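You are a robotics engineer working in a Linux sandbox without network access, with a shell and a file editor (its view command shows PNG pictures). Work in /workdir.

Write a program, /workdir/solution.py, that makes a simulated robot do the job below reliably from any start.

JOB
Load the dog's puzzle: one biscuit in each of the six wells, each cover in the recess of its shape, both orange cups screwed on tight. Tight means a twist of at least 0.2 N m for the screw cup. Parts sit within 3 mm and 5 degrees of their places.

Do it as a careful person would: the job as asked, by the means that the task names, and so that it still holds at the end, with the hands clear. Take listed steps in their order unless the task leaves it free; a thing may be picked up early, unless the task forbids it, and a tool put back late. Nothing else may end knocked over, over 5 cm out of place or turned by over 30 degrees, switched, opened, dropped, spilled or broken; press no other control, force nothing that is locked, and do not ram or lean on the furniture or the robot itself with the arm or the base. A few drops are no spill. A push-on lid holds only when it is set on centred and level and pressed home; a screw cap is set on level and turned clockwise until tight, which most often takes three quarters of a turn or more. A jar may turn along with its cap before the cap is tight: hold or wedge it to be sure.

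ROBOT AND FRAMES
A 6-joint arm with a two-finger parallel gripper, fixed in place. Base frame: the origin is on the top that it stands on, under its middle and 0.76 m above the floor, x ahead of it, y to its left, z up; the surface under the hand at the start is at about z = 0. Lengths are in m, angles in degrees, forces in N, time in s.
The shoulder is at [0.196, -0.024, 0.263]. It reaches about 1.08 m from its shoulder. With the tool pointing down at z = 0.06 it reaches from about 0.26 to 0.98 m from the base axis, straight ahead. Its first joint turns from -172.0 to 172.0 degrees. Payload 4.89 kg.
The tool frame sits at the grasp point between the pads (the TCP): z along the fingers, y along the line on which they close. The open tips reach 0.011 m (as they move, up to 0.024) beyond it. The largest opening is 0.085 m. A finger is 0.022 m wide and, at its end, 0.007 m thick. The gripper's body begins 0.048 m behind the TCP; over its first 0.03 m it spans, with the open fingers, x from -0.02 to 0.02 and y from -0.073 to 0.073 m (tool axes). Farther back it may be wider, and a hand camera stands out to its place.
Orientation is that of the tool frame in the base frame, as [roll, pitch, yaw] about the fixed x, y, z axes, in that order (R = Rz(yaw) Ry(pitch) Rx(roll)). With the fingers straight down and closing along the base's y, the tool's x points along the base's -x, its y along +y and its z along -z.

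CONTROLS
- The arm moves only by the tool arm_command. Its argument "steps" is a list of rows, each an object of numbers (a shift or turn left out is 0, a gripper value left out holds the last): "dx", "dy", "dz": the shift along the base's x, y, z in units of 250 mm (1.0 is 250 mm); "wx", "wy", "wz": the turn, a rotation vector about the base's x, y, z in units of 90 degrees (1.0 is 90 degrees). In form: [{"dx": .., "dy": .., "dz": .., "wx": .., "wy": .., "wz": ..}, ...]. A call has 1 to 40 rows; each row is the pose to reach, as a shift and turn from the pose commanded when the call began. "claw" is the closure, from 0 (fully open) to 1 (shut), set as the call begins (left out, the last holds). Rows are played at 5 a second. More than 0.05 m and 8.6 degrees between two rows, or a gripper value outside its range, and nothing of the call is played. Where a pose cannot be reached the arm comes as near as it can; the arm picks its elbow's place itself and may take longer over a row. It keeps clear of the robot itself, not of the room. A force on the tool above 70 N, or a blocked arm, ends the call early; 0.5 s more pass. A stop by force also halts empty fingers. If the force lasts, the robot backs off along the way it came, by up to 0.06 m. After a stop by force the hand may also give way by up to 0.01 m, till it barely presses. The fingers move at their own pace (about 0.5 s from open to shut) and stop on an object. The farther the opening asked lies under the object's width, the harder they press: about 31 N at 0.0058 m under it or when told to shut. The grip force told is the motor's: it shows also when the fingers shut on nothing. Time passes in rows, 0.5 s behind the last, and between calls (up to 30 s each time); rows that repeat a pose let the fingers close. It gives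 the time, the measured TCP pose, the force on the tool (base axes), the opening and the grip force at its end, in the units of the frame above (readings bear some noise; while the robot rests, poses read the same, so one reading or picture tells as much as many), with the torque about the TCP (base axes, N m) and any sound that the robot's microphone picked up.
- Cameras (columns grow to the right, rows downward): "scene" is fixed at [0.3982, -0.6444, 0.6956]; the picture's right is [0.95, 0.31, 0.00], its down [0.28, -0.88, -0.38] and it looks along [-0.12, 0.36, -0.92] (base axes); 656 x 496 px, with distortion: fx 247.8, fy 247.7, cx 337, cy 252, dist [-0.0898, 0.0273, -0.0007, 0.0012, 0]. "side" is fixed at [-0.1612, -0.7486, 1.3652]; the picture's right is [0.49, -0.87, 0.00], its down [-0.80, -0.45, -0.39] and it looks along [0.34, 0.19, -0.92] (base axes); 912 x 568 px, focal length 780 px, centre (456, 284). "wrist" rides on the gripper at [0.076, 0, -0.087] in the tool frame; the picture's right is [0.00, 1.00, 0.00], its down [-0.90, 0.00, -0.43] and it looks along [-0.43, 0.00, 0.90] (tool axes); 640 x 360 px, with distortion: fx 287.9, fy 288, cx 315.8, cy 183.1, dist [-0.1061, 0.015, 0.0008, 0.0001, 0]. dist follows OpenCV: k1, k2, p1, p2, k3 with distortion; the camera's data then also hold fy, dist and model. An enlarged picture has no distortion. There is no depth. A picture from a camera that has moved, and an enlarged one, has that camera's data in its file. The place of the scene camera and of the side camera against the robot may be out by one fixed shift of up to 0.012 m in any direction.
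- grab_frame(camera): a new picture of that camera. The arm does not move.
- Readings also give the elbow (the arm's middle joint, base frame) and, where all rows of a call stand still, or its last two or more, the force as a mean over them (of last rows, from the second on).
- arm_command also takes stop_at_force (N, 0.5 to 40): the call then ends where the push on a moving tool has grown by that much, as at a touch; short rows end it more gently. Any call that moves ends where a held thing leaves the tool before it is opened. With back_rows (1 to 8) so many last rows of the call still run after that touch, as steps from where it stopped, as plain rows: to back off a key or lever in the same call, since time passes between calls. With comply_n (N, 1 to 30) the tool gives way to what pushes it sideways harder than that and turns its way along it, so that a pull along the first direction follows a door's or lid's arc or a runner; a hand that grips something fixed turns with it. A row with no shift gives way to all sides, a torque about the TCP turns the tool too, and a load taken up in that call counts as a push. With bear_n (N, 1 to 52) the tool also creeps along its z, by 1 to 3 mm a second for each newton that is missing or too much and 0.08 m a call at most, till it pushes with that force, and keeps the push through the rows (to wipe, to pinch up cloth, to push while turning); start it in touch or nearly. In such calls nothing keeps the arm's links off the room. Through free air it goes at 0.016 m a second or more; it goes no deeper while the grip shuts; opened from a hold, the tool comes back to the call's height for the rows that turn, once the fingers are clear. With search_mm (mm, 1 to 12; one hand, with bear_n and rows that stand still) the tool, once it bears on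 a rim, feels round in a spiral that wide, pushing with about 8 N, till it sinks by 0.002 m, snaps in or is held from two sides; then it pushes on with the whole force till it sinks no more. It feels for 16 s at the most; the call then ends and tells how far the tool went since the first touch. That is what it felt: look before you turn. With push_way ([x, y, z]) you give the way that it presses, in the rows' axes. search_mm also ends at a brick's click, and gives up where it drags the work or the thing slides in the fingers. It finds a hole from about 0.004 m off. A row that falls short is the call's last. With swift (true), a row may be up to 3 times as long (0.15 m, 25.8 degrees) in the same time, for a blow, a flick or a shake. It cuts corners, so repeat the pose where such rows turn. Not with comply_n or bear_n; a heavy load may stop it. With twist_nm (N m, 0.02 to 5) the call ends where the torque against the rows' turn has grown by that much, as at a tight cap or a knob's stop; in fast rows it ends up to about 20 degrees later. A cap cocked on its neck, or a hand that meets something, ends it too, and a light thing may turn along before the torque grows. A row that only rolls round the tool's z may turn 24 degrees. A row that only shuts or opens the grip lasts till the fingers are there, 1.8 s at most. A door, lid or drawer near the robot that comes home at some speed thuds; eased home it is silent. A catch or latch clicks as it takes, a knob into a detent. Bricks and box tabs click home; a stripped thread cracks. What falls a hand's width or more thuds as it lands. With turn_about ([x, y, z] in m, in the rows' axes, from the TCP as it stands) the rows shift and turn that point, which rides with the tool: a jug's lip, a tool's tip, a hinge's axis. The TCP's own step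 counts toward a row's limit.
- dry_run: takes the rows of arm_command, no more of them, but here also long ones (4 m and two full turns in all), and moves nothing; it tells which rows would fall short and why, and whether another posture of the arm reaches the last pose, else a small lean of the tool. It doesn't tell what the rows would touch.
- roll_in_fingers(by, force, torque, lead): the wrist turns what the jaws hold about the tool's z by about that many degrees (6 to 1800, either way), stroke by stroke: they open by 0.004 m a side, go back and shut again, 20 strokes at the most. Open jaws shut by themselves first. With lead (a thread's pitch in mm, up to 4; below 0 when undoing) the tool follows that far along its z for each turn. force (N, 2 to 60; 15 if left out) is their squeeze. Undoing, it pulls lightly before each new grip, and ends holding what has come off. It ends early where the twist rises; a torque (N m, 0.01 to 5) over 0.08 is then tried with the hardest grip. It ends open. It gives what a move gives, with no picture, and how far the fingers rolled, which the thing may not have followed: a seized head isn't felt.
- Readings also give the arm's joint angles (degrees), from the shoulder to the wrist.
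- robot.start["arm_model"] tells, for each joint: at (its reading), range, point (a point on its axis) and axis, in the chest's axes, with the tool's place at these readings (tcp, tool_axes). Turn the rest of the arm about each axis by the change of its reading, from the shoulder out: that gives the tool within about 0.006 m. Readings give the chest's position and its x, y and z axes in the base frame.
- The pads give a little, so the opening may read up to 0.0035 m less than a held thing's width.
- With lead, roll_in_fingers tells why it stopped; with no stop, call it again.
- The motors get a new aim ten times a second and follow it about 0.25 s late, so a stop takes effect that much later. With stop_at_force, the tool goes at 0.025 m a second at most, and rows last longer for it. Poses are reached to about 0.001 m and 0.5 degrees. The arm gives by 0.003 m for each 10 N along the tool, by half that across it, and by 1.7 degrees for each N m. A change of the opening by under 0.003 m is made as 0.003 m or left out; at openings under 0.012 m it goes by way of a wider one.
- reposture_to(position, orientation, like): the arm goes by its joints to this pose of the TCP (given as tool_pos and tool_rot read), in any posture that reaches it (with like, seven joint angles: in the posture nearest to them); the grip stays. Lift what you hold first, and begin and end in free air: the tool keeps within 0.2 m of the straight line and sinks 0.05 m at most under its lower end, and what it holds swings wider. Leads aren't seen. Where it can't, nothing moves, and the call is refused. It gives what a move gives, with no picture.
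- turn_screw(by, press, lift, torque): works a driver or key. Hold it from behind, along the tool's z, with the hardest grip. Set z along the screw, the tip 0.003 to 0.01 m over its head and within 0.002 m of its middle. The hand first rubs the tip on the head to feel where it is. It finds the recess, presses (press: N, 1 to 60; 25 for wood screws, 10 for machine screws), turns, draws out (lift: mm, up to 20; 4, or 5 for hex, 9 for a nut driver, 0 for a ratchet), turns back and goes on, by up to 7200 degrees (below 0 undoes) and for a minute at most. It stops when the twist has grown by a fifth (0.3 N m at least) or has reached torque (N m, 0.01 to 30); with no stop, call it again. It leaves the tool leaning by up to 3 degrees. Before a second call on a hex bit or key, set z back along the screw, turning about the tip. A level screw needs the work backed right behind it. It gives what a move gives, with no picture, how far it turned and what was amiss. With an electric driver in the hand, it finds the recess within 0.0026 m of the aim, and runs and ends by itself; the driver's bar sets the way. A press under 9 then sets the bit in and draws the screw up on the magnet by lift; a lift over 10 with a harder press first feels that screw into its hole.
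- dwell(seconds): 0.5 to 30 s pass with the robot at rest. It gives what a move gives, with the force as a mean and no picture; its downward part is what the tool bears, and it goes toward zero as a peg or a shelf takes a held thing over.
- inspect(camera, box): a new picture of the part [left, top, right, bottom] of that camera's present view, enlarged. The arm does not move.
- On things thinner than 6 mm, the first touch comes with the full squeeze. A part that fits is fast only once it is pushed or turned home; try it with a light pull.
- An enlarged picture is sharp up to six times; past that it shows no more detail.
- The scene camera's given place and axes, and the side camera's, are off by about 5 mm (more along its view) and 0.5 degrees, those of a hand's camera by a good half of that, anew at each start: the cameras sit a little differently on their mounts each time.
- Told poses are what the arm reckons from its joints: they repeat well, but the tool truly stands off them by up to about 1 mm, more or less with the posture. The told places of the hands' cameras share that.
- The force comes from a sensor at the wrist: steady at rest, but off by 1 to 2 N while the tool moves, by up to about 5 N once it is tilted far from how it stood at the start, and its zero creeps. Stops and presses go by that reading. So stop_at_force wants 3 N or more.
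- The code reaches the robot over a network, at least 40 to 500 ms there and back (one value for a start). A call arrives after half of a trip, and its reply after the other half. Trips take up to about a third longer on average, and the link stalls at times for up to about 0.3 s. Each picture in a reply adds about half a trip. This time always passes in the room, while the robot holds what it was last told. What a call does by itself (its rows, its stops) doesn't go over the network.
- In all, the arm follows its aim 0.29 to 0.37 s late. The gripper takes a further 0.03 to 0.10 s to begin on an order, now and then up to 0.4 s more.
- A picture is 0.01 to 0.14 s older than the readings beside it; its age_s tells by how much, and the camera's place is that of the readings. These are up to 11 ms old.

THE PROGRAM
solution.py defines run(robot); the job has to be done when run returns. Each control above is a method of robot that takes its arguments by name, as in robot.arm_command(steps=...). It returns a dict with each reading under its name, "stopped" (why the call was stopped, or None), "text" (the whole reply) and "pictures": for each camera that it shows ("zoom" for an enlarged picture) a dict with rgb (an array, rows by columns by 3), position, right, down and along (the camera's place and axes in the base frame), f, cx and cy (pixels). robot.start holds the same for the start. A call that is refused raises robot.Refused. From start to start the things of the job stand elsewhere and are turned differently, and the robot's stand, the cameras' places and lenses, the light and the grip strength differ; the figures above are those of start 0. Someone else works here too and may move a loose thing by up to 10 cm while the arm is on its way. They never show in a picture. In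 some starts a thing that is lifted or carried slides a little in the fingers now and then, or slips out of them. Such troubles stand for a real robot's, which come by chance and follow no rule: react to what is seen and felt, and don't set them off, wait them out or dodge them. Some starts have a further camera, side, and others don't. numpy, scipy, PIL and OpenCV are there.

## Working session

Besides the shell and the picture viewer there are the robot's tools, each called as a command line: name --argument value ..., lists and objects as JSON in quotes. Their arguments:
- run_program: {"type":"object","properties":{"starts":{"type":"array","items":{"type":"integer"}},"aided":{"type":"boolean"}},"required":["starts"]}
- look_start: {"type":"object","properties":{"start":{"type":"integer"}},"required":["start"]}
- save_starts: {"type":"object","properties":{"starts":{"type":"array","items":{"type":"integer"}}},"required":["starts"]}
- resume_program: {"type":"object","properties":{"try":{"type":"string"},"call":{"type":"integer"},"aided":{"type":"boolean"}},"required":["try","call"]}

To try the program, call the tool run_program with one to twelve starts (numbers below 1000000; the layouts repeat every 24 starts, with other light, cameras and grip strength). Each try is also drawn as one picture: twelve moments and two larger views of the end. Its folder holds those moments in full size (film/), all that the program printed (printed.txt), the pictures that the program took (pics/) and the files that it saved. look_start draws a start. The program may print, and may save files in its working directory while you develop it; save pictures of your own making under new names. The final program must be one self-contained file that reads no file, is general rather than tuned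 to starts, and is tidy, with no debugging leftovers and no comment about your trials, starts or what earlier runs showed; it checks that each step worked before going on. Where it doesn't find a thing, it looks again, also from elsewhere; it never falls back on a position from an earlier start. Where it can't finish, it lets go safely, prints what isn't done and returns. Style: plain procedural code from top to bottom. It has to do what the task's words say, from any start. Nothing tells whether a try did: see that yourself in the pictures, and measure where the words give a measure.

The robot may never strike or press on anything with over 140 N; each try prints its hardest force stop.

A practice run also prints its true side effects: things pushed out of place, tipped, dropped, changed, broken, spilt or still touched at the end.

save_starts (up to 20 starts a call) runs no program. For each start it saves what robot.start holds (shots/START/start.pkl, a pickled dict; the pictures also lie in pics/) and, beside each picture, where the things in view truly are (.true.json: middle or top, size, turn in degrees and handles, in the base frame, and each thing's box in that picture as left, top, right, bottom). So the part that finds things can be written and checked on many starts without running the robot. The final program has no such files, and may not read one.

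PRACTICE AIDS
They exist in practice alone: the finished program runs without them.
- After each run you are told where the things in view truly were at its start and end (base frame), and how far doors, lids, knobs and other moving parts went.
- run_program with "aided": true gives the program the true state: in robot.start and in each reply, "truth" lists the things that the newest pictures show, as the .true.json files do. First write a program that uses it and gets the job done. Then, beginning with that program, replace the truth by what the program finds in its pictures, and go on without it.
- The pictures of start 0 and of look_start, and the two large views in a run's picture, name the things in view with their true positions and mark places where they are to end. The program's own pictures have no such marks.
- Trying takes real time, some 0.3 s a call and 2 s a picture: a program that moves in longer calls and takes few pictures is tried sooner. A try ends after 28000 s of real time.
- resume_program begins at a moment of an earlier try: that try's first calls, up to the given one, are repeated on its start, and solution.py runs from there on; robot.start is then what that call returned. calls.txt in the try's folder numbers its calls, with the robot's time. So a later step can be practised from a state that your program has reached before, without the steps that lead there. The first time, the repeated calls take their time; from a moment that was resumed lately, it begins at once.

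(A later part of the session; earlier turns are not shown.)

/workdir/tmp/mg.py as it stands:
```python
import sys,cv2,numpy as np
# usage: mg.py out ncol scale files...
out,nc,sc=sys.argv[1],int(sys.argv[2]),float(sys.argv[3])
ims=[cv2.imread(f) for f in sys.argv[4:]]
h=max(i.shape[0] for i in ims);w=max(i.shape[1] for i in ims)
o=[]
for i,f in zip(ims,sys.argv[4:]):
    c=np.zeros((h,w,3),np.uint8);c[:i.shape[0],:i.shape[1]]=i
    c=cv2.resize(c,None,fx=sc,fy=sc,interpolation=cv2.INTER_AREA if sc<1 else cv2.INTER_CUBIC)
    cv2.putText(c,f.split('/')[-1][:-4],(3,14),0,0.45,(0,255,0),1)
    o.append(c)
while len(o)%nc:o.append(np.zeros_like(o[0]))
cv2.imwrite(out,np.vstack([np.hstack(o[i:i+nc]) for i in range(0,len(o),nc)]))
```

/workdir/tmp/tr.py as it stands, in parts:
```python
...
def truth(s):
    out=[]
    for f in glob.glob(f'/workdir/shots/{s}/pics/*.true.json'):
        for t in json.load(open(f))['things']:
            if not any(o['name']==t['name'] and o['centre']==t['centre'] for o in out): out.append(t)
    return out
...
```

run_program --starts '[13]' --aided true

```text
start 13: the program ran to its end; ended at 24 s after 24 calls; force stops 0; side effects: dog puzzle leaflet is still touched; picture: runs/008_start13/film.png
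truly, at the start (base frame, m): dog puzzle middle [0.495, -0.441, 0.024], turned 78.0 degrees; bone biscuit middle [0.05, -0.314, 0.006], turned 32.0 degrees; bone biscuit middle [0.155, -0.316, 0.016], turned -31.0 degrees; bone biscuit middle [0.259, -0.454, 0.014], turned 41.0 degrees; bone biscuit middle [0.096, -0.4, 0.016], turned -15.0 degrees; bone biscuit middle [0.041, -0.412, 0.006], turned 99.0 degrees; bone biscuit middle [0.338, -0.394, 0.016], turned -87.0 degrees; square cover middle [0.859, -0.224, 0.021], turned 87.0 degrees; pentagon cover middle [0.687, -0.296, 0.026], turned -178.0 degrees; round cover middle [0.825, -0.402, 0.026], turned 0.0 degrees; hexagon cover middle [0.925, -0.298, 0.026], turned 0.0 degrees; screw cup middle [0.754, -0.492, 0.012], turned 62.0 degrees; screw cup middle [0.767, -0.278, 0.022], turned 173.0 degrees; leaflet middle [0.402, -0.106, 0.133], turned -7.0 degrees; biscuit board middle [0.215, -0.35, 0.005], turned 0.0 degrees
truly, at the end (base frame, m): dog puzzle middle [0.495, -0.441, 0.024], turned 78.0 degrees; bone biscuit middle [0.05, -0.314, 0.006], turned 32.0 degrees; bone biscuit middle [0.155, -0.316, 0.016], turned -31.0 degrees; bone biscuit middle [0.259, -0.455, 0.014], turned 41.0 degrees; bone biscuit middle [0.096, -0.4, 0.016], turned -15.0 degrees; bone biscuit middle [0.041, -0.412, 0.006], turned 99.0 degrees; bone biscuit middle [0.338, -0.394, 0.016], turned -87.0 degrees; square cover middle [0.859, -0.224, 0.021], turned 87.0 degrees; pentagon cover middle [0.687, -0.296, 0.026], turned -178.0 degrees; round cover middle [0.825, -0.402, 0.026], turned 0.0 degrees; hexagon cover middle [0.925, -0.298, 0.026], turned 0.0 degrees; screw cup middle [0.754, -0.492, 0.012], turned 62.0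 degrees; screw cup middle [0.767, -0.278, 0.022], turned 173.0 degrees; biscuit board middle [0.215, -0.35, 0.005], turned 0.0 degrees
 0.0 degrees)"]
[-110.8, -2.6, 0.0, 122.5, 119.7, 90.1, -81.1] []
{'stopped': None, 'text': "would fall short: row 1 (row 1: the arm would meet the robot's body; short by 0.742 m and 120.0 degrees; no clear posture reaches the last pose from here; it does with the tool turned by [0.0, -15.0, 0.0] degrees about the base axes)", 'would fall short': "row 1 (row 1: the arm would meet the robot's body; short by 0.742 m and 120.0 degrees; no clear posture reaches the last pose from here; it does with the tool turned by [0.0, -15.0, 0.0] degrees about the base axes)", 'pictures': {}}
{'stopped': None, 'text': 'would fall short: row 1 (row 1: joint 3 at its end (1 is at the shoulder); short by 0.013 m and 0.0 degrees; no clear posture reaches the last pose from here; it does with the tool turned by [21.0, -21.0, 0.0] degrees about the base axes)', 'would fall short': 'row 1 (row 1: joint 3 at its end (1 is at the shoulder); short by 0.013 m and 0.0 degrees; no clear posture reaches the last pose from here; it does with the tool turned by [21.0, -21.0, 0.0] degrees about the base axes)', 'pictures': {}}
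{'stopped': None, 'text': "would fall short: row 1 (row 1: the arm would meet the robot's body; short by 0.437 m and 29.0 degrees; no clear posture reaches the last pose from here; it does with the tool turned by [0.0, 15.0, 0.0] degrees about the base axes)", 'would fall short': "row 1 (row 1: the arm would meet the robot's body; short by 0.437 m and 29.0 degrees; no clear posture reaches the last pose from here; it does with the tool turned by [0.0, 15.0, 0.0] degrees about the base axes)", 'pictures': {}}
{'stopped': None, 'text': "would fall short: row 1 (row 1: the arm would meet the robot's body; short by 0.291 m and 61.0 degrees; no clear posture reaches the last pose from here; it does with the tool turned by [11.0, 11.0, 0.0] degrees about the base axes)", 'would fall short': "row 1 (row 1: the arm would meet the robot's body; short by 0.291 m and 61.0 degrees; no clear posture reaches the last pose from here; it does with the tool turned by [11.0, 11.0, 0.0] degrees about the base axes)", 'pictures': {}}
{'stopped': None, 'text': "would fall short: row 1 (row 1: the arm would meet the robot's body; short by 0.291 m and 30.0 degrees; no clear posture reaches the last pose from here)", 'would fall short': "row 1 (row 1: the arm would meet the robot's body; short by 0.291 m and 30.0 degrees; no clear posture reaches the last pose from here)", 'pictures': {}}
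```

```bash
cd /workdir/runs/008_start13 && grep -v "^\[ \?0\.[0-9]* *-0\.[0-9]* *0\.25" printed.txt | cut -c1-600; cd pics; python3 /workdir/tmp/mg.py /workdir/tmp/a.png 5 0.55 $(ls *scene.png)
```

```text
start 0.0 [0.4759, -0.4239, 0.3037] [-180.0, 0.0, -179.9] F [0.0, 0.0, 0.0] M [0.0, 0.0, 0.0] 0.0853 0.0 None []
[ 0.47 -0.42  0.36] 1.6 [0.4698, -0.4201, 0.3605] [-180.0, 0.0, -179.9] F [-0.14, 0.56, 0.29] M [-0.04, 0.0, 0.01] 0.0853 0.0 None []
[-74.8, -2.6, 0.0, 122.7, 120.2, 90.2, -44.6] [([0.413, -0.118, 0.133], -5.0, 0)]
[-82.3, -2.5, 0.0, 122.3, 119.3, 89.8, -52.6] [([0.409, -0.128, 0.133], -3.0, 0)]
[-86.1, -2.9, 0.0, 122.8, 120.1, 90.0, -55.9] [([0.407, -0.132, 0.133], -1.0, 0)]
[-90.1, -2.8, 0.0, 122.7, 120.1, 90.0, -59.9] [([0.405, -0.137, 0.133], 0.0, 0)]
[-93.8, -2.5, 0.0, 122.3, 119.6, 90.3, -64.1] [([0.403, -0.142, 0.133], 1.0, 0)]
[-98.2, -2.9, 0.0, 122.8, 120.2, 89.9, -68.1] [([0.402, -0.147, 0.133], 2.0, 0)]
[-104.0, -2.6, 0.0, 122.5, 119.8, 90.1, -73.8] []
[-110.1, -2.6, 0.0, 122.4, 119.7, 90.1, -80.4] []
[-0.0117 -0.4348  0.25  ] 22.5 [0.036, -0.4399, 0.2502] [179.8, -0.1, 150.4] F [0.3, 0.1, 0.0] M [0.01, 0.01, 0.01] 0.0853 0.1 None ["out of reach, approached as far as the arm can: row 1 (row 1: the arm would meet the robot's body; short by 0.003 m and 0.0 degrees)"]
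[-110.8, -2.6, 0.0, 122.5, 119.7, 90.1, -81.1] []
{'stopped': None, 'text': "would fall short: row 1 (row 1: the arm would meet the robot's body; short by 0.742 m and 120.0 degrees; no clear posture reaches the last pose from here; it does with the tool turned by [0.0, -15.0, 0.0] degrees about the base axes)", 'would fall short': "row 1 (row 1: the arm would meet the robot's body; short by 0.742 m and 120.0 degrees; no clear posture reaches the last pose from here; it does with the tool turned by [0.0, -15.0, 0.0] degrees about the base axes)", 'pictures': {}}
{'stopped': None, 'text': 'would fall short: row 1 (row 1: joint 3 at its end (1 is at the shoulder); short by 0.013 m and 0.0 degrees; no clear posture reaches the last pose from here; it does with the tool turned by [21.0, -21.0, 0.0] degrees about the base axes)', 'would fall short': 'row 1 (row 1: joint 3 at its end (1 is at the shoulder); short by 0.013 m and 0.0 degrees; no clear posture reaches the last pose from here; it does with the tool turned by [21.0, -21.0, 0.0] degrees about the base axes)', 'pictures': {}}
{'stopped': None, 'text': "would fall short: row 1 (row 1: the arm would meet the robot's body; short by 0.437 m and 29.0 degrees; no clear posture reaches the last pose from here; it does with the tool turned by [0.0, 15.0, 0.0] degrees about the base axes)", 'would fall short': "row 1 (row 1: the arm would meet the robot's body; short by 0.437 m and 29.0 degrees; no clear posture reaches the last pose from here; it does with the tool turned by [0.0, 15.0, 0.0] degrees about the base axes)", 'pictures': {}}
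{'stopped': None, 'text': "would fall short: row 1 (row 1: the arm would meet the robot's body; short by 0.291 m and 61.0 degrees; no clear posture reaches the last pose from here; it does with the tool turned by [11.0, 11.0, 0.0] degrees about the base axes)", 'would fall short': "row 1 (row 1: the arm would meet the robot's body; short by 0.291 m and 61.0 degrees; no clear posture reaches the last pose from here; it does with the tool turned by [11.0, 11.0, 0.0] degrees about the base axes)", 'pictures': {}}
{'stopped': None, 'text': "would fall short: row 1 (row 1: the arm would meet the robot's body; short by 0.291 m and 30.0 degrees; no clear posture reaches the last pose from here)", 'would fall short': "row 1 (row 1: the arm would meet the robot's body; short by 0.291 m and 30.0 degrees; no clear posture reaches the last pose from here)", 'pictures': {}}
```

View /workdir/tmp/a.png

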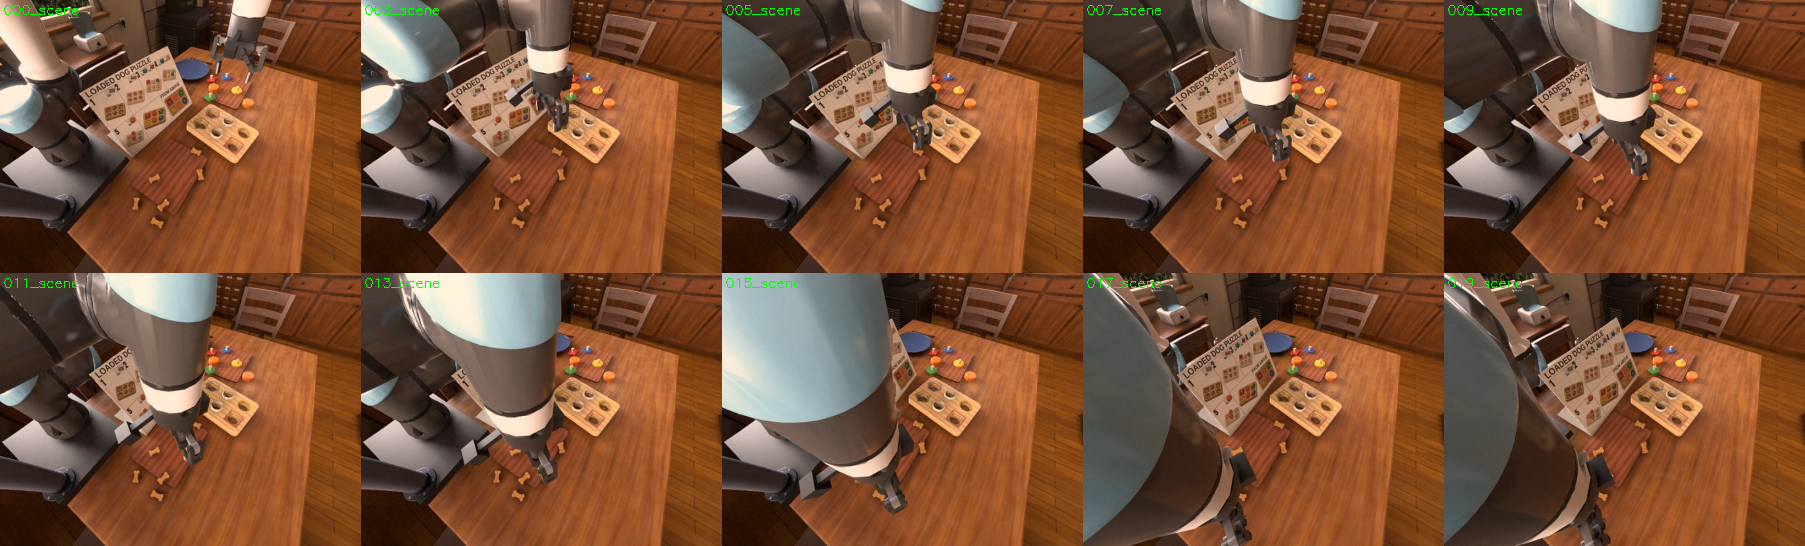

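```bash
cd /workdir
mkdir -p src && cat > src/a_geometry.py <<'E'
"""Loads the dog's puzzle: a biscuit in each well, four covers in their recesses, two cups screwed on.

Poses are 4 x 4 matrices in the base frame; a thing's pose is that of the middle of its underside.
Lengths are in metres and angles in degrees.
"""
from itertools import product
from types import SimpleNamespace

import cv2
import numpy as np
from scipy.optimize import least_squares
from scipy.spatial.transform import Rotation

# What is known about the robot and the things on the table; filled in by run().
W = SimpleNamespace()

# ---------------------------------------------------------------- measures of the things

PUZZLE_TOP, NECK_TOP, LEDGE, WELL_FLOOR, WELL_RADIUS = 0.036, 0.048, 0.029, 0.009, 0.023
BOARD_TOP = 0.010
BOARD_SIZES = {"biscuit": (0.25, 0.20), "cover": (0.30, 0.21)}
WELLS = {"square": (-0.088, 0.045), "pentagon": (0.088, 0.045), "round": (-0.088, -0.045),
         "hexagon": (0.088, -0.045), "far neck": (0.0, 0.045), "near neck": (0.0, -0.045)}
NECKS = ("far neck", "near neck")
# Number of sides (0: a circle), apothem of the cover, apothem of the outline painted round its recess.
COVERS = {"square": (4, 0.0280, 0.0325), "pentagon": (5, 0.0280, 0.0325),
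          "round": (0, 0.0300, 0.0346), "hexagon": (6, 0.0285, 0.0330)}
COVER_TOP, KNOB_TOP, KNOB_RADIUS = 0.009, 0.031, 0.0095
CUP_TOP, CUP_RADIUS, CUP_PITCH = 0.023, 0.0295, 0.004
BISCUIT_TOP, LOBE_AT, LOBE_RADIUS, WAIST = 0.012, (0.0145, 0.005), 0.00575, 0.0065
# The instruction card leans back from its front edge: half width, lean, height, depth of its foot.
CARD_HALF, CARD_LEAN, CARD_TOP, CARD_FOOT = 0.21, 0.150, 0.265, 0.193


class Failed(Exception):
    """A step could not be done."""


# ---------------------------------------------------------------- poses and solids

def shift(x=0.0, y=0.0, z=0.0):
    pose = np.eye(4)
    pose[:3, 3] = x, y, z
    return pose


def turn(x=0.0, y=0.0, z=0.0):
    """The pose turned by this rotation vector."""
    pose = np.eye(4)
    pose[:3, :3] = cv2.Rodrigues(np.radians([x, y, z]))[0]
    return pose


def inverse(pose):
    return np.linalg.inv(pose)


def apply(pose, points):
    return np.asarray(points) @ pose[:3, :3].T + pose[:3, 3]


def unit(vectors):
    return vectors / (np.linalg.norm(vectors, axis=-1, keepdims=True) + 1e-12)


def turn_between(a, b):
    """The rotation vector, in the base's axes, that takes pose a's axes to pose b's."""
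    return Rotation.from_matrix(b[:3, :3] @ a[:3, :3].T).as_rotvec(degrees=True)


def angle_between(a, b):
    return np.linalg.norm(turn_between(a, b))


def distance(a, b):
    return np.linalg.norm(a[:3, 3] - b[:3, 3])


def tilt_of(pose):
    return np.degrees(np.arccos(np.clip(pose[2, 2], -1, 1)))


def levelled(pose):
    """The pose turned the shortest way till its z points straight up."""
    axis = unit(np.cross(pose[:3, 2], [0, 0, 1]) + [1e-9, 0, 0])
    level = turn(*(axis * tilt_of(pose))) @ pose
    level[:3, 3] = pose[:3, 3]
    return level


def side_normals(sides):
    """Outward normals of a regular polygon with one side facing -y."""
    angles = np.radians(np.arange(sides) * 360 / sides - 90)
    return np.c_[np.cos(angles), np.sin(angles), np.zeros(sides)]


def prism(sides, apothem, bottom, top, at=(0.0, 0.0)):
    """A convex solid as rows (normal, offset): inside, normal . point + offset is below 0 for all rows."""
    normals = side_normals(sides or 16)
    walls = np.c_[normals, -apothem - normals[:, :2] @ at]
    return np.vstack([walls, [0, 0, 1, -top], [0, 0, -1, bottom]])


def box(left, right, front, back, bottom, top):
    return np.c_[np.vstack([-np.eye(3), np.eye(3)]), [left, front, bottom, -right, -back, -top]]


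def slab(size, top, corner):
    """A board with cut corners."""
    half = np.array(size) / 2
    reach = half.sum() * 0.7071 - 0.4142 * corner
    cuts = [[0.7071 * sx, 0.7071 * sy, 0, -reach] for sx, sy in product((-1, 1), repeat=2)]
    return np.vstack([box(-half[0], half[0], -half[1], half[1], -1, top), cuts])


def placed(pose, solids):
    back = inverse(pose)
    return [solid @ back for solid in solids]


def gap_to(solid, points):
    """A lower bound of each point's distance from the solid; negative inside."""
    return (points @ solid[:, :3].T + solid[:, 3]).max(axis=-1)


def hidden(points, eye, solids, grow=0.0):
    """Which points have one of the solids between themselves and the eye."""
    covered = np.zeros(len(points), bool)
    for solid in solids:
        start = points @ solid[:, :3].T + solid[:, 3] - grow
        rate = (eye @ solid[:, :3].T + solid[:, 3] - grow) - start
        crossing = -start / np.where(abs(rate) < 1e-12, 1e-12, rate)
        enter = np.where(rate < 0, crossing, 0).max(axis=1)
        leave = np.where(rate >= 0, crossing, 1).min(axis=1)
        covered |= np.maximum(enter, 0) < np.minimum(leave, 1)
    return covered


def part_solids(kind):
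    if kind == "cup":
        return [prism(0, CUP_RADIUS, 0, CUP_TOP - 0.002)]
    if kind == "biscuit":
        lobes = [prism(0, LOBE_RADIUS - 0.0001, 0, BISCUIT_TOP, (sx * LOBE_AT[0], sy * LOBE_AT[1]))
                 for sx, sy in product((-1, 1), repeat=2)]
        return lobes + [box(-LOBE_AT[0], LOBE_AT[0], -WAIST, WAIST, 0, BISCUIT_TOP)]
    sides, apothem, _ = COVERS[kind]
    return [prism(sides, apothem - 0.0004 * (not sides), 0, COVER_TOP), prism(0, 0.0092, 0, KNOB_TOP - 0.001)]


def puzzle_solids():
    necks = [prism(0, 0.0265, 0, NECK_TOP, WELLS[name]) for name in NECKS]
    return [slab((0.28, 0.195), PUZZLE_TOP, 0.022)] + necks


def card_solid():
    """The wedge that the card and its foot fill; its pose is that of the middle of its front edge."""
    front = unit(np.array([0, -CARD_TOP, CARD_LEAN]))
    back = unit(np.array([0, CARD_TOP, CARD_FOOT - CARD_LEAN]))
    return np.vstack([box(-CARD_HALF, CARD_HALF, -0.002, CARD_FOOT, -1, CARD_TOP),
                      [*front, -0.002], [*back, -back[1] * CARD_FOOT]])


E
cat > src/b_motion.py <<'E'
# ---------------------------------------------------------------- the arm and the hand

POINTING_DOWN = np.diag([-1.0, 1.0, -1.0])
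FULL_OPENING = 0.085
CAMERA_AT = np.array([0.076, 0.0, -0.087])
STAND = [box(-0.115, 0.155, -0.215, 0.13, -1, 0.1), prism(0, 0.03, 0, 1.5, (-0.08, -0.175))]


def arm_measures(start):
    """Link lengths and offsets of the arm, from the model that the robot gives."""
    model = start["arm_model"]
    points = np.array(model["point"]) + start["chest position"]
    tcp = np.array(model["tcp"]) + start["chest position"]
    left, along = np.array(model["axis"][1]), np.array(model["tool_axes"][2])
    side = (points - points[0]) @ left
    in_plane = points - np.outer(side, left)
    tool = (tcp - points[5]) @ along
    return SimpleNamespace(
        axis=points[0], shoulder_side=side[1], wrist_side=side[5], tool=tool,
        upper=np.linalg.norm(in_plane[3] - in_plane[1]), fore=np.linalg.norm(in_plane[4] - in_plane[3]),
        wrist=np.linalg.norm(tcp - tool * along - points[5]))


def posture_of(pose):
    """First joint, reach and height of the TCP, the tool's two leans, and the last joint."""
    wrist = pose[:3, 3] - W.arm.tool * pose[:3, 2] - W.arm.axis
    aside = np.arcsin(min(1.0, W.arm.wrist_side / np.hypot(wrist[0], wrist[1])))
    swing = np.degrees(np.arctan2(wrist[1], wrist[0]) - aside)
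    back = turn(z=-swing)[:3, :3]
    lean = back @ pose[:3, :3] @ POINTING_DOWN
    pitch, roll, spin = np.degrees([np.arctan2(lean[0, 2], lean[2, 2]), -np.arcsin(lean[1, 2]),
                                    np.arctan2(lean[1, 0], lean[1, 1])])
    return np.array([swing, (back @ (pose[:3, 3] - W.arm.axis))[0], pose[2, 3], pitch, roll, -spin])


def pose_of(posture):
    swing, reach, height, pitch, roll, spin = posture
    pose = turn(y=pitch) @ turn(x=roll) @ turn(z=-spin)
    pose[:3, :3] = pose[:3, :3] @ POINTING_DOWN
    pose[:3, 3] = reach, W.arm.wrist_side + W.arm.tool * pose[1, 2], height
    return shift(W.arm.axis[0], W.arm.axis[1]) @ turn(z=swing) @ pose


def arm_spheres(pose):
    """Rows (x, y, z, radius) that fill the arm at this tool pose, or None where it is out of reach."""
    arm = W.arm
    swing, _, _, pitch, roll, spin = posture_of(pose)
    frame = shift(*arm.axis) @ turn(z=swing)
    hub = apply(inverse(frame), pose[:3, 3] - arm.tool * pose[:3, 2])
    bend = hub - arm.wrist * turn(y=pitch)[:3, 0]
    span = np.hypot(bend[0], bend[2])
    folded = (span ** 2 - arm.upper ** 2 - arm.fore ** 2) / (2 * arm.upper * arm.fore)
    if not (-0.93 < folded < 0.975 and bend[0] > 0.03 and abs(spin) < 171 and abs(roll) < 65):
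        return None
    rise = np.arctan2(bend[2], bend[0]) + np.arccos((span ** 2 + arm.upper ** 2 - arm.fore ** 2)
                                                    / (2 * span * arm.upper))
    elbow = arm.upper * np.array([np.cos(rise), 0, np.sin(rise)])
    left = np.array([0, arm.shoulder_side, 0])
    links = [([*(0.6 * left), 0.083], [*(1.1 * left), 0.083], 4),
             ([*left, 0.07], [*(elbow + left), 0.07], 14),
             ([*elbow, 0.046], [bend[0], 0.005, bend[2], 0.046], 14),
             ([bend[0], -0.02, bend[2], 0.052], [*bend, 0.052], 6),
             ([*bend, 0.052], [*hub, 0.052], 4)]
    spheres = np.vstack([np.linspace(*link) for link in links])
    spheres[:, :3] = apply(frame, spheres[:, :3])
    return spheres


def tip_reach(opening):
    """How far the finger tips stand out beyond the TCP; they swing on an arc as they close."""
    return np.sqrt(0.0575 ** 2 - (opening / 2 - 0.0055) ** 2) - 0.033


def hand_spheres(opening):
    """Rows (x, y, z, radius) on the fingers and in the gripper's body, in the tool frame."""
    tip = tip_reach(opening)
    rows = [(x * (0.011 + 0.06 * up), side * (opening / 2 + out * (0.007 + 0.47 * up)), tip - up, 0.001 + 0.08 * up)
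            for side, x, out, up in product((-1, 1), (-1, -0.5, 0, 0.5, 1), (0, 1),
                                            (0, 0.005, 0.011, 0.02, 0.03, 0.04, 0.05))]
    knuckle = max(opening / 2 + 0.012, 0.042)
    rows += [(0, side * knuckle, z, 0.026) for side, z in product((-1, 0, 1), (tip - 0.068, -0.075))]
    rows += [(0, 0, -z, 0.052) for z in (0.10, 0.13, 0.16, 0.19, 0.22, 0.26)]
    rows += [(0.082, 0, -0.10, 0.034), (0.055, 0, -0.11, 0.02), (-0.045, 0, -0.12, 0.035)]
    return np.array(rows)


def hand_solids(opening):
    """The fingers and their links as the hand camera sees them, in the tool frame."""
    tip, half = tip_reach(opening), opening / 2
    finger = np.vstack([box(-0.0125, 0.0125, half, 1, tip - 0.06, tip),
                        [0, 0.905, 0.425, -0.905 * (half + 0.008) - 0.425 * tip]])
    link = box(-0.02, 0.02, half + 0.002, max(half + 0.033, 0.064), -0.1, tip - 0.036)
    mirror = [1, -1, 1, 1]
    return [finger, link, finger * mirror, link * mirror, box(-0.02, 0.02, -0.06, 0.06, -0.1, -0.03)]


def fixed_solids():
    """The table, the stand, the card with what stands behind it, and the boards."""
    solids = [np.array([[0, 0, 1, -W.table]])] + STAND + W.clutter
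    if W.card is not None:
        solids += placed(W.card, [card_solid(), box(-0.25, 0.32, CARD_FOOT, 0.45, -1, 0.19)])
    for name, pose in W.boards.items():
        solids += placed(pose, [slab(BOARD_SIZES[name], BOARD_TOP, 0.018)])
    return solids


def obstacles(but=None):
    solids = fixed_solids()
    if W.puzzle is not None:
        solids += placed(W.puzzle, puzzle_solids())
    for part in W.parts:
        if part is not but and part is not W.held:
            solids += placed(part.pose, part_solids(part.kind))
    return solids


def clearance(pose, spheres, solids):
    """The least gap between the solids and the arm with these tool-frame spheres; -1 if out of reach."""
    arm = arm_spheres(pose)
    if arm is None:
        return -1.0
    points = np.vstack([apply(pose, spheres[:, :3]), arm[:, :3]])
    radii = np.r_[spheres[:, 3], arm[:, 3]]
    return min((gap_to(solid, points) - radii).min() for solid in solids)


def moving_spheres(opening):
    """The hand together with what it holds."""
    spheres = hand_spheres(opening)
    if W.held is None:
        return spheres
    rim = apply(W.grip, EDGES[W.held.kind][::3, :3])
    return np.vstack([spheres, np.c_[rim, np.full(len(rim), 0.001)]])


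# ---------------------------------------------------------------- moving

def note(reply):
    """Keeps the readings of a reply."""
    W.reply = reply
    W.tool = shift(*reply["tool_pos"])
    W.tool[:3, :3] = Rotation.from_euler("xyz", reply["tool_rot"], degrees=True).as_matrix()
    W.opening = reply["opening"]
    return reply


def rows_through(poses):
    return [dict(zip(("dx", "dy", "dz", "wx", "wy", "wz"),
                     np.r_[(pose[:3, 3] - W.tool[:3, 3]) / 0.25, turn_between(W.tool, pose) / 90].tolist()))
            for pose in poses]


def line(start, goal, step=0.03, degrees=7.0):
    """Poses along the straight way from start (left out) to goal."""
    spin = turn_between(start, goal)
    count = int(max(1, np.ceil(distance(start, goal) / step), np.ceil(np.linalg.norm(spin) / degrees)))
    poses = []
    for share in np.arange(1, count + 1) / count:
        pose = turn(*(share * spin)) @ start
        pose[:3, 3] = start[:3, 3] + share * (goal[:3, 3] - start[:3, 3])
        poses.append(pose)
    return poses


def sweep(start, goal):
    """Poses from one posture (left out) to another, with the arm swinging about its first joint."""
    change = abs(goal - start)
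    length = np.radians(change[0]) * max(start[1], goal[1]) + np.hypot(change[1], change[2]) + 0.004 * change[4]
    spin = abs(goal[0] - start[0] - goal[5] + start[5]) + change[3] + change[4]
    count = int(max(1, np.ceil(length / 0.035), np.ceil(spin / 7)))
    return [pose_of(start + (goal - start) * (index + 1) / count) for index in range(count)]


def claw_for(opening):
    return float(np.clip(1 - opening / FULL_OPENING, 0, 1))


def follow(poses, **options):
    """Plays the poses and lets the arm settle; tells whether it was not stopped on the way."""
    poses = list(poses) + [poses[-1]] * 2
    for first in range(0, len(poses), 36):
        note(W.robot.arm_command(steps=rows_through(poses[first:first + 36]), **options))
        if W.reply["stopped"] or "out of reach" in W.reply["text"]:
            return False
    return True


def set_opening(opening):
    note(W.robot.arm_command(steps=[{}] * 4, claw=claw_for(opening)))


def plan_route(goal, opening, but=None):
    """A clear way to the goal, as low as it can be, or None."""
    spheres, solids = moving_spheres(opening), obstacles(but)
    if clearance(goal, spheres, solids) < 0:
        return None
    start, end = posture_of(W.tool), posture_of(goal)
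    least = min(0.004, clearance(W.tool, spheres, solids) - 0.001, clearance(goal, spheres, solids) - 0.001)
    routes = [[start, end]] if distance(W.tool, goal) < 0.03 or min(start[2], end[2]) > 0.09 else []
    for height in (0.09, 0.11, 0.15, 0.22, 0.30, 0.38):
        up, over = start.copy(), end.copy()
        up[2], over[2] = max(height, start[2]), max(height, end[2])
        turned, unturned = np.r_[up[:3], over[3:]], np.r_[over[:3], up[3:]]
        routes += [[start, up, over, end], [start, up, turned, over, end], [start, up, unturned, over, end]]
    for route in routes:
        poses = [pose for a, b in zip(route, route[1:]) if abs(a - b).max() > 1e-6 for pose in sweep(a, b)]
        if all(clearance(pose, spheres, solids) > least for pose in poses):
            return poses or [goal]
    return None


def robot_accepts(poses):
    """Asks the robot whether it can pass through these poses."""
    chosen = poses[::-(len(poses) // 30 + 1)][::-1]
    return "would fall short" not in W.robot.dry_run(steps=rows_through(chosen))["text"]


def travel(goal, opening=None, but=None, then=()):
    """Goes to the goal by a clear way, if there is one and the poses in `then` can be reached from it."""
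    route = plan_route(goal, W.opening if opening is None else opening, but)
    if route is None or not robot_accepts(route + list(then)):
        return False
    follow(route, **({} if opening is None else {"claw": claw_for(opening)}))
    return distance(W.tool, goal) < 0.005


E
cat > src/c_camera.py <<'E'
# ---------------------------------------------------------------- pictures

def make_view(picture, on_hand):
    """A picture with its camera; on_hand applies the hand camera's measured mounting error."""
    told = shift(*picture["position"])
    told[:3, :3] = np.array([picture["right"], picture["down"], picture["along"]]).T
    smooth = cv2.GaussianBlur(picture["rgb"].astype(np.float32), (0, 0), 0.8)
    return SimpleNamespace(
        told=told, camera=told @ W.mount_error if on_hand else told, image=np.log(smooth + 12),
        focal=np.array([picture["f"], picture.get("fy", picture["f"])]),
        centre=np.array([picture["cx"], picture["cy"]]), dist=picture.get("dist", np.zeros(5)),
        size=np.array(smooth.shape[1::-1]), tool=W.tool,
        hand=placed(W.tool, hand_solids(W.opening)) if on_hand else [])


def project(view, points):
    """Pixels of base-frame points; what lies far outside the view lands far outside the picture."""
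    local = (points - view.camera[:3, 3]) @ view.camera[:3, :3]
    depth = np.maximum(local[..., 2], 1e-6)
    x, y = local[..., 0] / depth, local[..., 1] / depth
    k1, k2, p1, p2, _ = view.dist
    r2 = np.minimum(x * x + y * y, 3.0)
    radial = 1 + k1 * r2 + k2 * r2 * r2
    bent = np.stack([x * radial + 2 * p1 * x * y + p2 * (r2 + 2 * x * x),
                     y * radial + 2 * p2 * x * y + p1 * (r2 + 2 * y * y)], axis=-1)
    return np.clip(bent * view.focal + view.centre, -9999, 9999)


def in_picture(view, pixels, margin=2):
    return ((pixels > margin) & (pixels < view.size - 1 - margin)).all(axis=-1)


def sample(image, pixels):
    return cv2.remap(image, pixels.astype(np.float32), None, cv2.INTER_LINEAR, borderMode=cv2.BORDER_REPLICATE)


def snap():
    return make_view(W.robot.grab_frame(camera="wrist")["pictures"]["wrist"], True)


def snap_close(point, radius):
    """An enlarged picture of the hand camera round a point."""
    lens = SimpleNamespace(**{**vars(W.lens), "camera": W.tool @ W.lens_on_tool @ W.mount_error})
    middle = project(lens, point)
    half = min(lens.focal[1] * radius / np.linalg.norm(point - lens.camera[:3, 3]), lens.size[1] / 2 - 2)
    half = half * lens.size / lens.size[1]
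    middle = np.clip(middle, half, lens.size - half)
    window = [int(value) for value in np.r_[middle - half, middle + half]]
    return make_view(W.robot.inspect(camera="wrist", box=window)["pictures"]["zoom"], True)


def look_at(point, span, slant=(0, 0, -1), opening=FULL_OPENING, facing=None, strictness=1.0):
    """Brings the hand camera to `span` from the point, looking as nearly along `slant` as it can.

    With `facing`, the picture's downward direction is to be that one.
    """
    ray = unit(np.array([-0.26, 0, 0.97]))
    here = posture_of(W.tool)
    swing = np.degrees(np.arctan2(point[1] - W.arm.axis[1], point[0] - W.arm.axis[0]))
    choices = []
    for spin, pitch, roll in product(range(0, 360, 30), (-45, -30, -15, 0, 15, 30), (-30, -15, 0, 15, 30, 45)):
        pose = turn(z=swing) @ turn(y=pitch, x=roll) @ turn(z=spin)
        pose[:3, :3] = pose[:3, :3] @ POINTING_DOWN
        pose[:3, 3] = point - pose[:3, :3] @ (CAMERA_AT + span * ray)
        askew = np.degrees(np.arccos(np.clip(pose[:3, :3] @ ray @ unit(np.array(slant, float)), -1, 1)))
        cost = strictness * askew + 0.3 * np.hypot(pitch, roll) + 0.06 * abs(posture_of(pose)[5] - here[5])
        choices.append((cost + (0 if facing is None else 40 * (1 + pose[:3, 0] @ facing)), pose))
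    spheres, solids = moving_spheres(opening), obstacles()
    screens = STAND + ([] if W.card is None else placed(W.card, [card_solid()]))
    tries = 0
    for _, pose in sorted(choices, key=lambda choice: choice[0]):
        if clearance(pose, spheres, solids) > 0.01 and not hidden(point[None], apply(pose, CAMERA_AT), screens, -0.003):
            if travel(pose, None if W.held else opening):
                return True
            tries += 1
            if tries == 8:
                break
    return False


E
cat > src/z_collect.py <<'E'
import pickle
EDGES={}
def run(robot):
    W.robot=robot;note(robot.start);W.arm=arm_measures(robot.start);print(W.arm)
    W.mount_error=np.eye(4);W.table=0.0;W.clutter=[];W.card=None;W.boards={};W.puzzle=None;W.parts=[];W.held=None
    W.lens=make_view(robot.start['pictures']['wrist'],True);W.lens_on_tool=inverse(W.tool)@W.lens.told
    print(posture_of(W.tool),robot.start['joint angles'])
    log=[];truth=list(robot.start['truth'])
    def keep(tag,r):
        p=r['pictures'].get('zoom') or r['pictures']['wrist']
        log.append(dict(tag=tag,pic=p,tool=W.tool,opening=W.opening,truth=r['truth']))
        for t in r['truth']:
            if t['name'] not in [o['name'] for o in truth] : truth.append(t)
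            if t['name']=='leaflet':
                if W.card is None: print('LEAF',t['centre'],t['yaw'],np.round((inverse(W.tool)@make_view(p,False).told)[:3,3],4),np.round(W.lens_on_tool[:3,3],4))
                W.card=shift(*t['centre'][:2])@turn(z=t['yaw'])@shift(y=-0.0965)
    class R:
        def __getattr__(s,n):return getattr(robot,n)
        def inspect(s,**k):
            r=robot.inspect(**k);keep(W.tag,r);return r
        def grab_frame(s,**k):
            r=robot.grab_frame(**k);keep(W.tag,r);return r
    W.robot=R()
    g=lambda n:[t for t in truth if t['name']==n]
    pz=g('dog puzzle')[0];C=np.array([*pz['centre'][:2],PUZZLE_TOP])
    W.puzzle=shift(*C[:2])@turn(z=pz['yaw'])
    B=np.mean([t['centre'] for t in g('bone biscuit')],0)
    cv=[t for t in truth if t['name'] in('square cover','round cover','pentagon cover','hexagon cover','screw cup')]
    V=np.mean([t['centre'] for t in cv],0)
    d=unit((V-B)*[1,1,0]);left=np.array([-d[1],d[0],0])
    follow(line(W.tool,shift(z=0.40-W.tool[2,3])@W.tool))
    W.tag='card'
    print('card',look_at(C+0.12*left,0.50,left*0.4+[0,0,-1],facing=left));snap()
    if W.card is None:
        print('no card');W.card=shift(*(C+0.15*left)[:2])@turn(z=np.degrees(np.arctan2(d[1],d[0])))
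    for sl,fa in ((left*0.5,left),(d*0.45,d),(-d*0.45,-d)):
        W.tag='puzzle';print('pz',look_at(C,0.27,sl+[0,0,-1],facing=fa),posture_of(W.tool).round(2));snap()
    for tag,P,fa in (('covers',V,d),('covers',V,left),('biscuits',B,-d),('biscuits',B,left)):
        W.tag=tag;ok=look_at(P,0.36,facing=fa);print(tag,ok,posture_of(W.tool).round(2))
        if ok:snap()
    bs=sorted(g('bone biscuit'),key=lambda t:-t['tilt']);cv.sort(key=lambda t:-t['tilt']-np.random.rand())
    for t in bs[:2+(bs[2]['tilt']>0)]+cv[:2]:
        P=np.array(t['centre']);W.tag=('close',t)
        for span,sl in ((0.19,[0,0,-1]),(0.17,list(turn(z=np.random.rand()*360)[:3,0]*0.5+[0,0,-1]))):
            ok=look_at(P,span,sl);print(t['name'],ok,posture_of(W.tool).round(2))
            if ok:snap_close(P,0.04 if 'bone' in t['name'] else 0.055)
    pickle.dump(dict(log=log,truth=truth,start={k:v for k,v in robot.start.items()}),open('log.pkl','wb'))
E
cat src/a_*.py src/b_*.py src/c_*.py src/z_collect.py > solution.py
```

```text
(no output)
```

run_program --starts '[33]' --aided true

```text
start 33: the program ran to its end; ended at 30 s after 19 calls; force stops 0; side effects: none; picture: runs/009_start33/film.png
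truly, at the start (base frame, m): dog puzzle middle [0.52, -0.35, 0.024], turned 0.0 degrees; bone biscuit middle [0.059, -0.406, 0.006], turned 120.0 degrees; bone biscuit middle [0.15, -0.387, 0.016], turned -41.0 degrees; bone biscuit middle [0.272, -0.423, 0.016], turned 147.0 degrees; bone biscuit middle [0.125, -0.28, 0.016], turned 18.0 degrees; bone biscuit middle [0.107, -0.492, 0.006], turned 103.0 degrees; bone biscuit middle [0.221, -0.351, 0.016], turned 18.0 degrees; square cover middle [0.713, -0.492, 0.016], turned 9.0 degrees; pentagon cover middle [0.725, -0.295, 0.026], turned 0.0 degrees; round cover middle [0.825, -0.402, 0.026], turned 0.0 degrees; hexagon cover middle [0.925, -0.298, 0.026], turned 0.0 degrees; screw cup middle [0.725, -0.402, 0.022], turned 0.0 degrees; screw cup middle [0.825, -0.298, 0.022], turned 0.0 degrees; leaflet middle [0.466, -0.13, 0.133], turned 0.0 degrees; biscuit board middle [0.215, -0.35, 0.005], turned 0.0 degrees; cover board middle [0.825, -0.35, 0.005], turned 0.0 degrees
truly, at the end (base frame, m): dog puzzle middle [0.52, -0.35, 0.024], turned 0.0 degrees; bone biscuit middle [0.059, -0.406, 0.006], turned 120.0 degrees; bone biscuit middle [0.15, -0.387, 0.016], turned -41.0 degrees; bone biscuit middle [0.272, -0.423, 0.016], turned 147.0 degrees; bone biscuit middle [0.125, -0.28, 0.016], turned 18.0 degrees; bone biscuit middle [0.107, -0.492, 0.006], turned 103.0 degrees; bone biscuit middle [0.221, -0.351, 0.016], turned 18.0 degrees; square cover middle [0.713, -0.492, 0.016], turned 9.0 degrees; pentagon cover middle [0.725, -0.295, 0.026], turned 0.0 degrees; round cover middle [0.825, -0.402, 0.026], turned 0.0 degrees; hexagon cover middle [0.925, -0.298, 0.026], turned 0.0 degrees; screw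 cup middle [0.725, -0.402, 0.022], turned 0.0 degrees; screw cup middle [0.825, -0.298, 0.022], turned 0.0 degrees; cover board middle [0.825, -0.35, 0.005], turned 0.0 degrees; dinner plate middle [0.88, -0.05, 0.013], turned 90.0 degrees; fork middle [1.05, -0.05, 0.002], turned 180.0 degrees
namespace(axis=array([0.06 , 0.   , 0.263]), shoulder_side=np.float64(0.13801659), wrist_side=np.float64(0.13405919), tool=np.float64(0.24205666999999995), upper=np.float64(0.42509237981510656), fore=np.float64(0.3919573190439451), wrist=np.float64(0.10003487688272308))
[-5.15841277e+01  5.68203620e-01  2.62000000e-01  5.49012368e-15
  4.36952531e-15 -5.14841277e+01] [-51.6, 15.6, 0.0, 99.8, 115.4, 90.0, -51.5]
card True
LEAF [0.466, -0.13, 0.133] 0.0 [ 0.0772  0.0008 -0.086 ] [ 0.0769 -0.0004 -0.0861]
pz False [-4.6080e+01  5.2000e-01  4.3000e-01  1.3000e-01 -1.5000e-01 -1.3918e+02]
pz False [-4.6080e+01  5.2000e-01  4.3000e-01  1.3000e-01 -1.5000e-01 -1.3918e+02]
pz False [-4.6080e+01  5.2000e-01  4.3000e-01  1.3000e-01 -1.5000e-01 -1.3918e+02]
covers True [-19.2    0.82   0.26   3.88 -29.91 -52.01]
covers True [ -19.33    0.83    0.26    4.14  -29.89 -111.33]
biscuits False [ -19.33    0.83    0.26    4.14  -29.89 -111.33]
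biscuits False [ -19.33    0.83    0.26    4.14  -29.89 -111.33]
bone biscuit False [ -19.33    0.83    0.26    4.14  -29.89 -111.33]
bone biscuit False [ -19.33    0.83    0.26    4.14  -29.89 -111.33]
bone biscuit False [ -19.33    0.83    0.26    4.14  -29.89 -111.33]
bone biscuit False [ -19.33    0.83    0.26    4.14  -29.89 -111.33]
screw cup False [ -19.33    0.83    0.26    4.14  -29.89 -111.33]
screw cup False [ -19.33    0.83    0.26    4.14  -29.89 -111.33]
hexagon cover True [-2.0540e+01  9.0000e-01  1.1000e-01 -1.8000e-01 -1.5180e+01 -1.2147e+02]
hexagon cover True [-15.73   0.92   0.08 -15.12 -30.42 -60.96]
```

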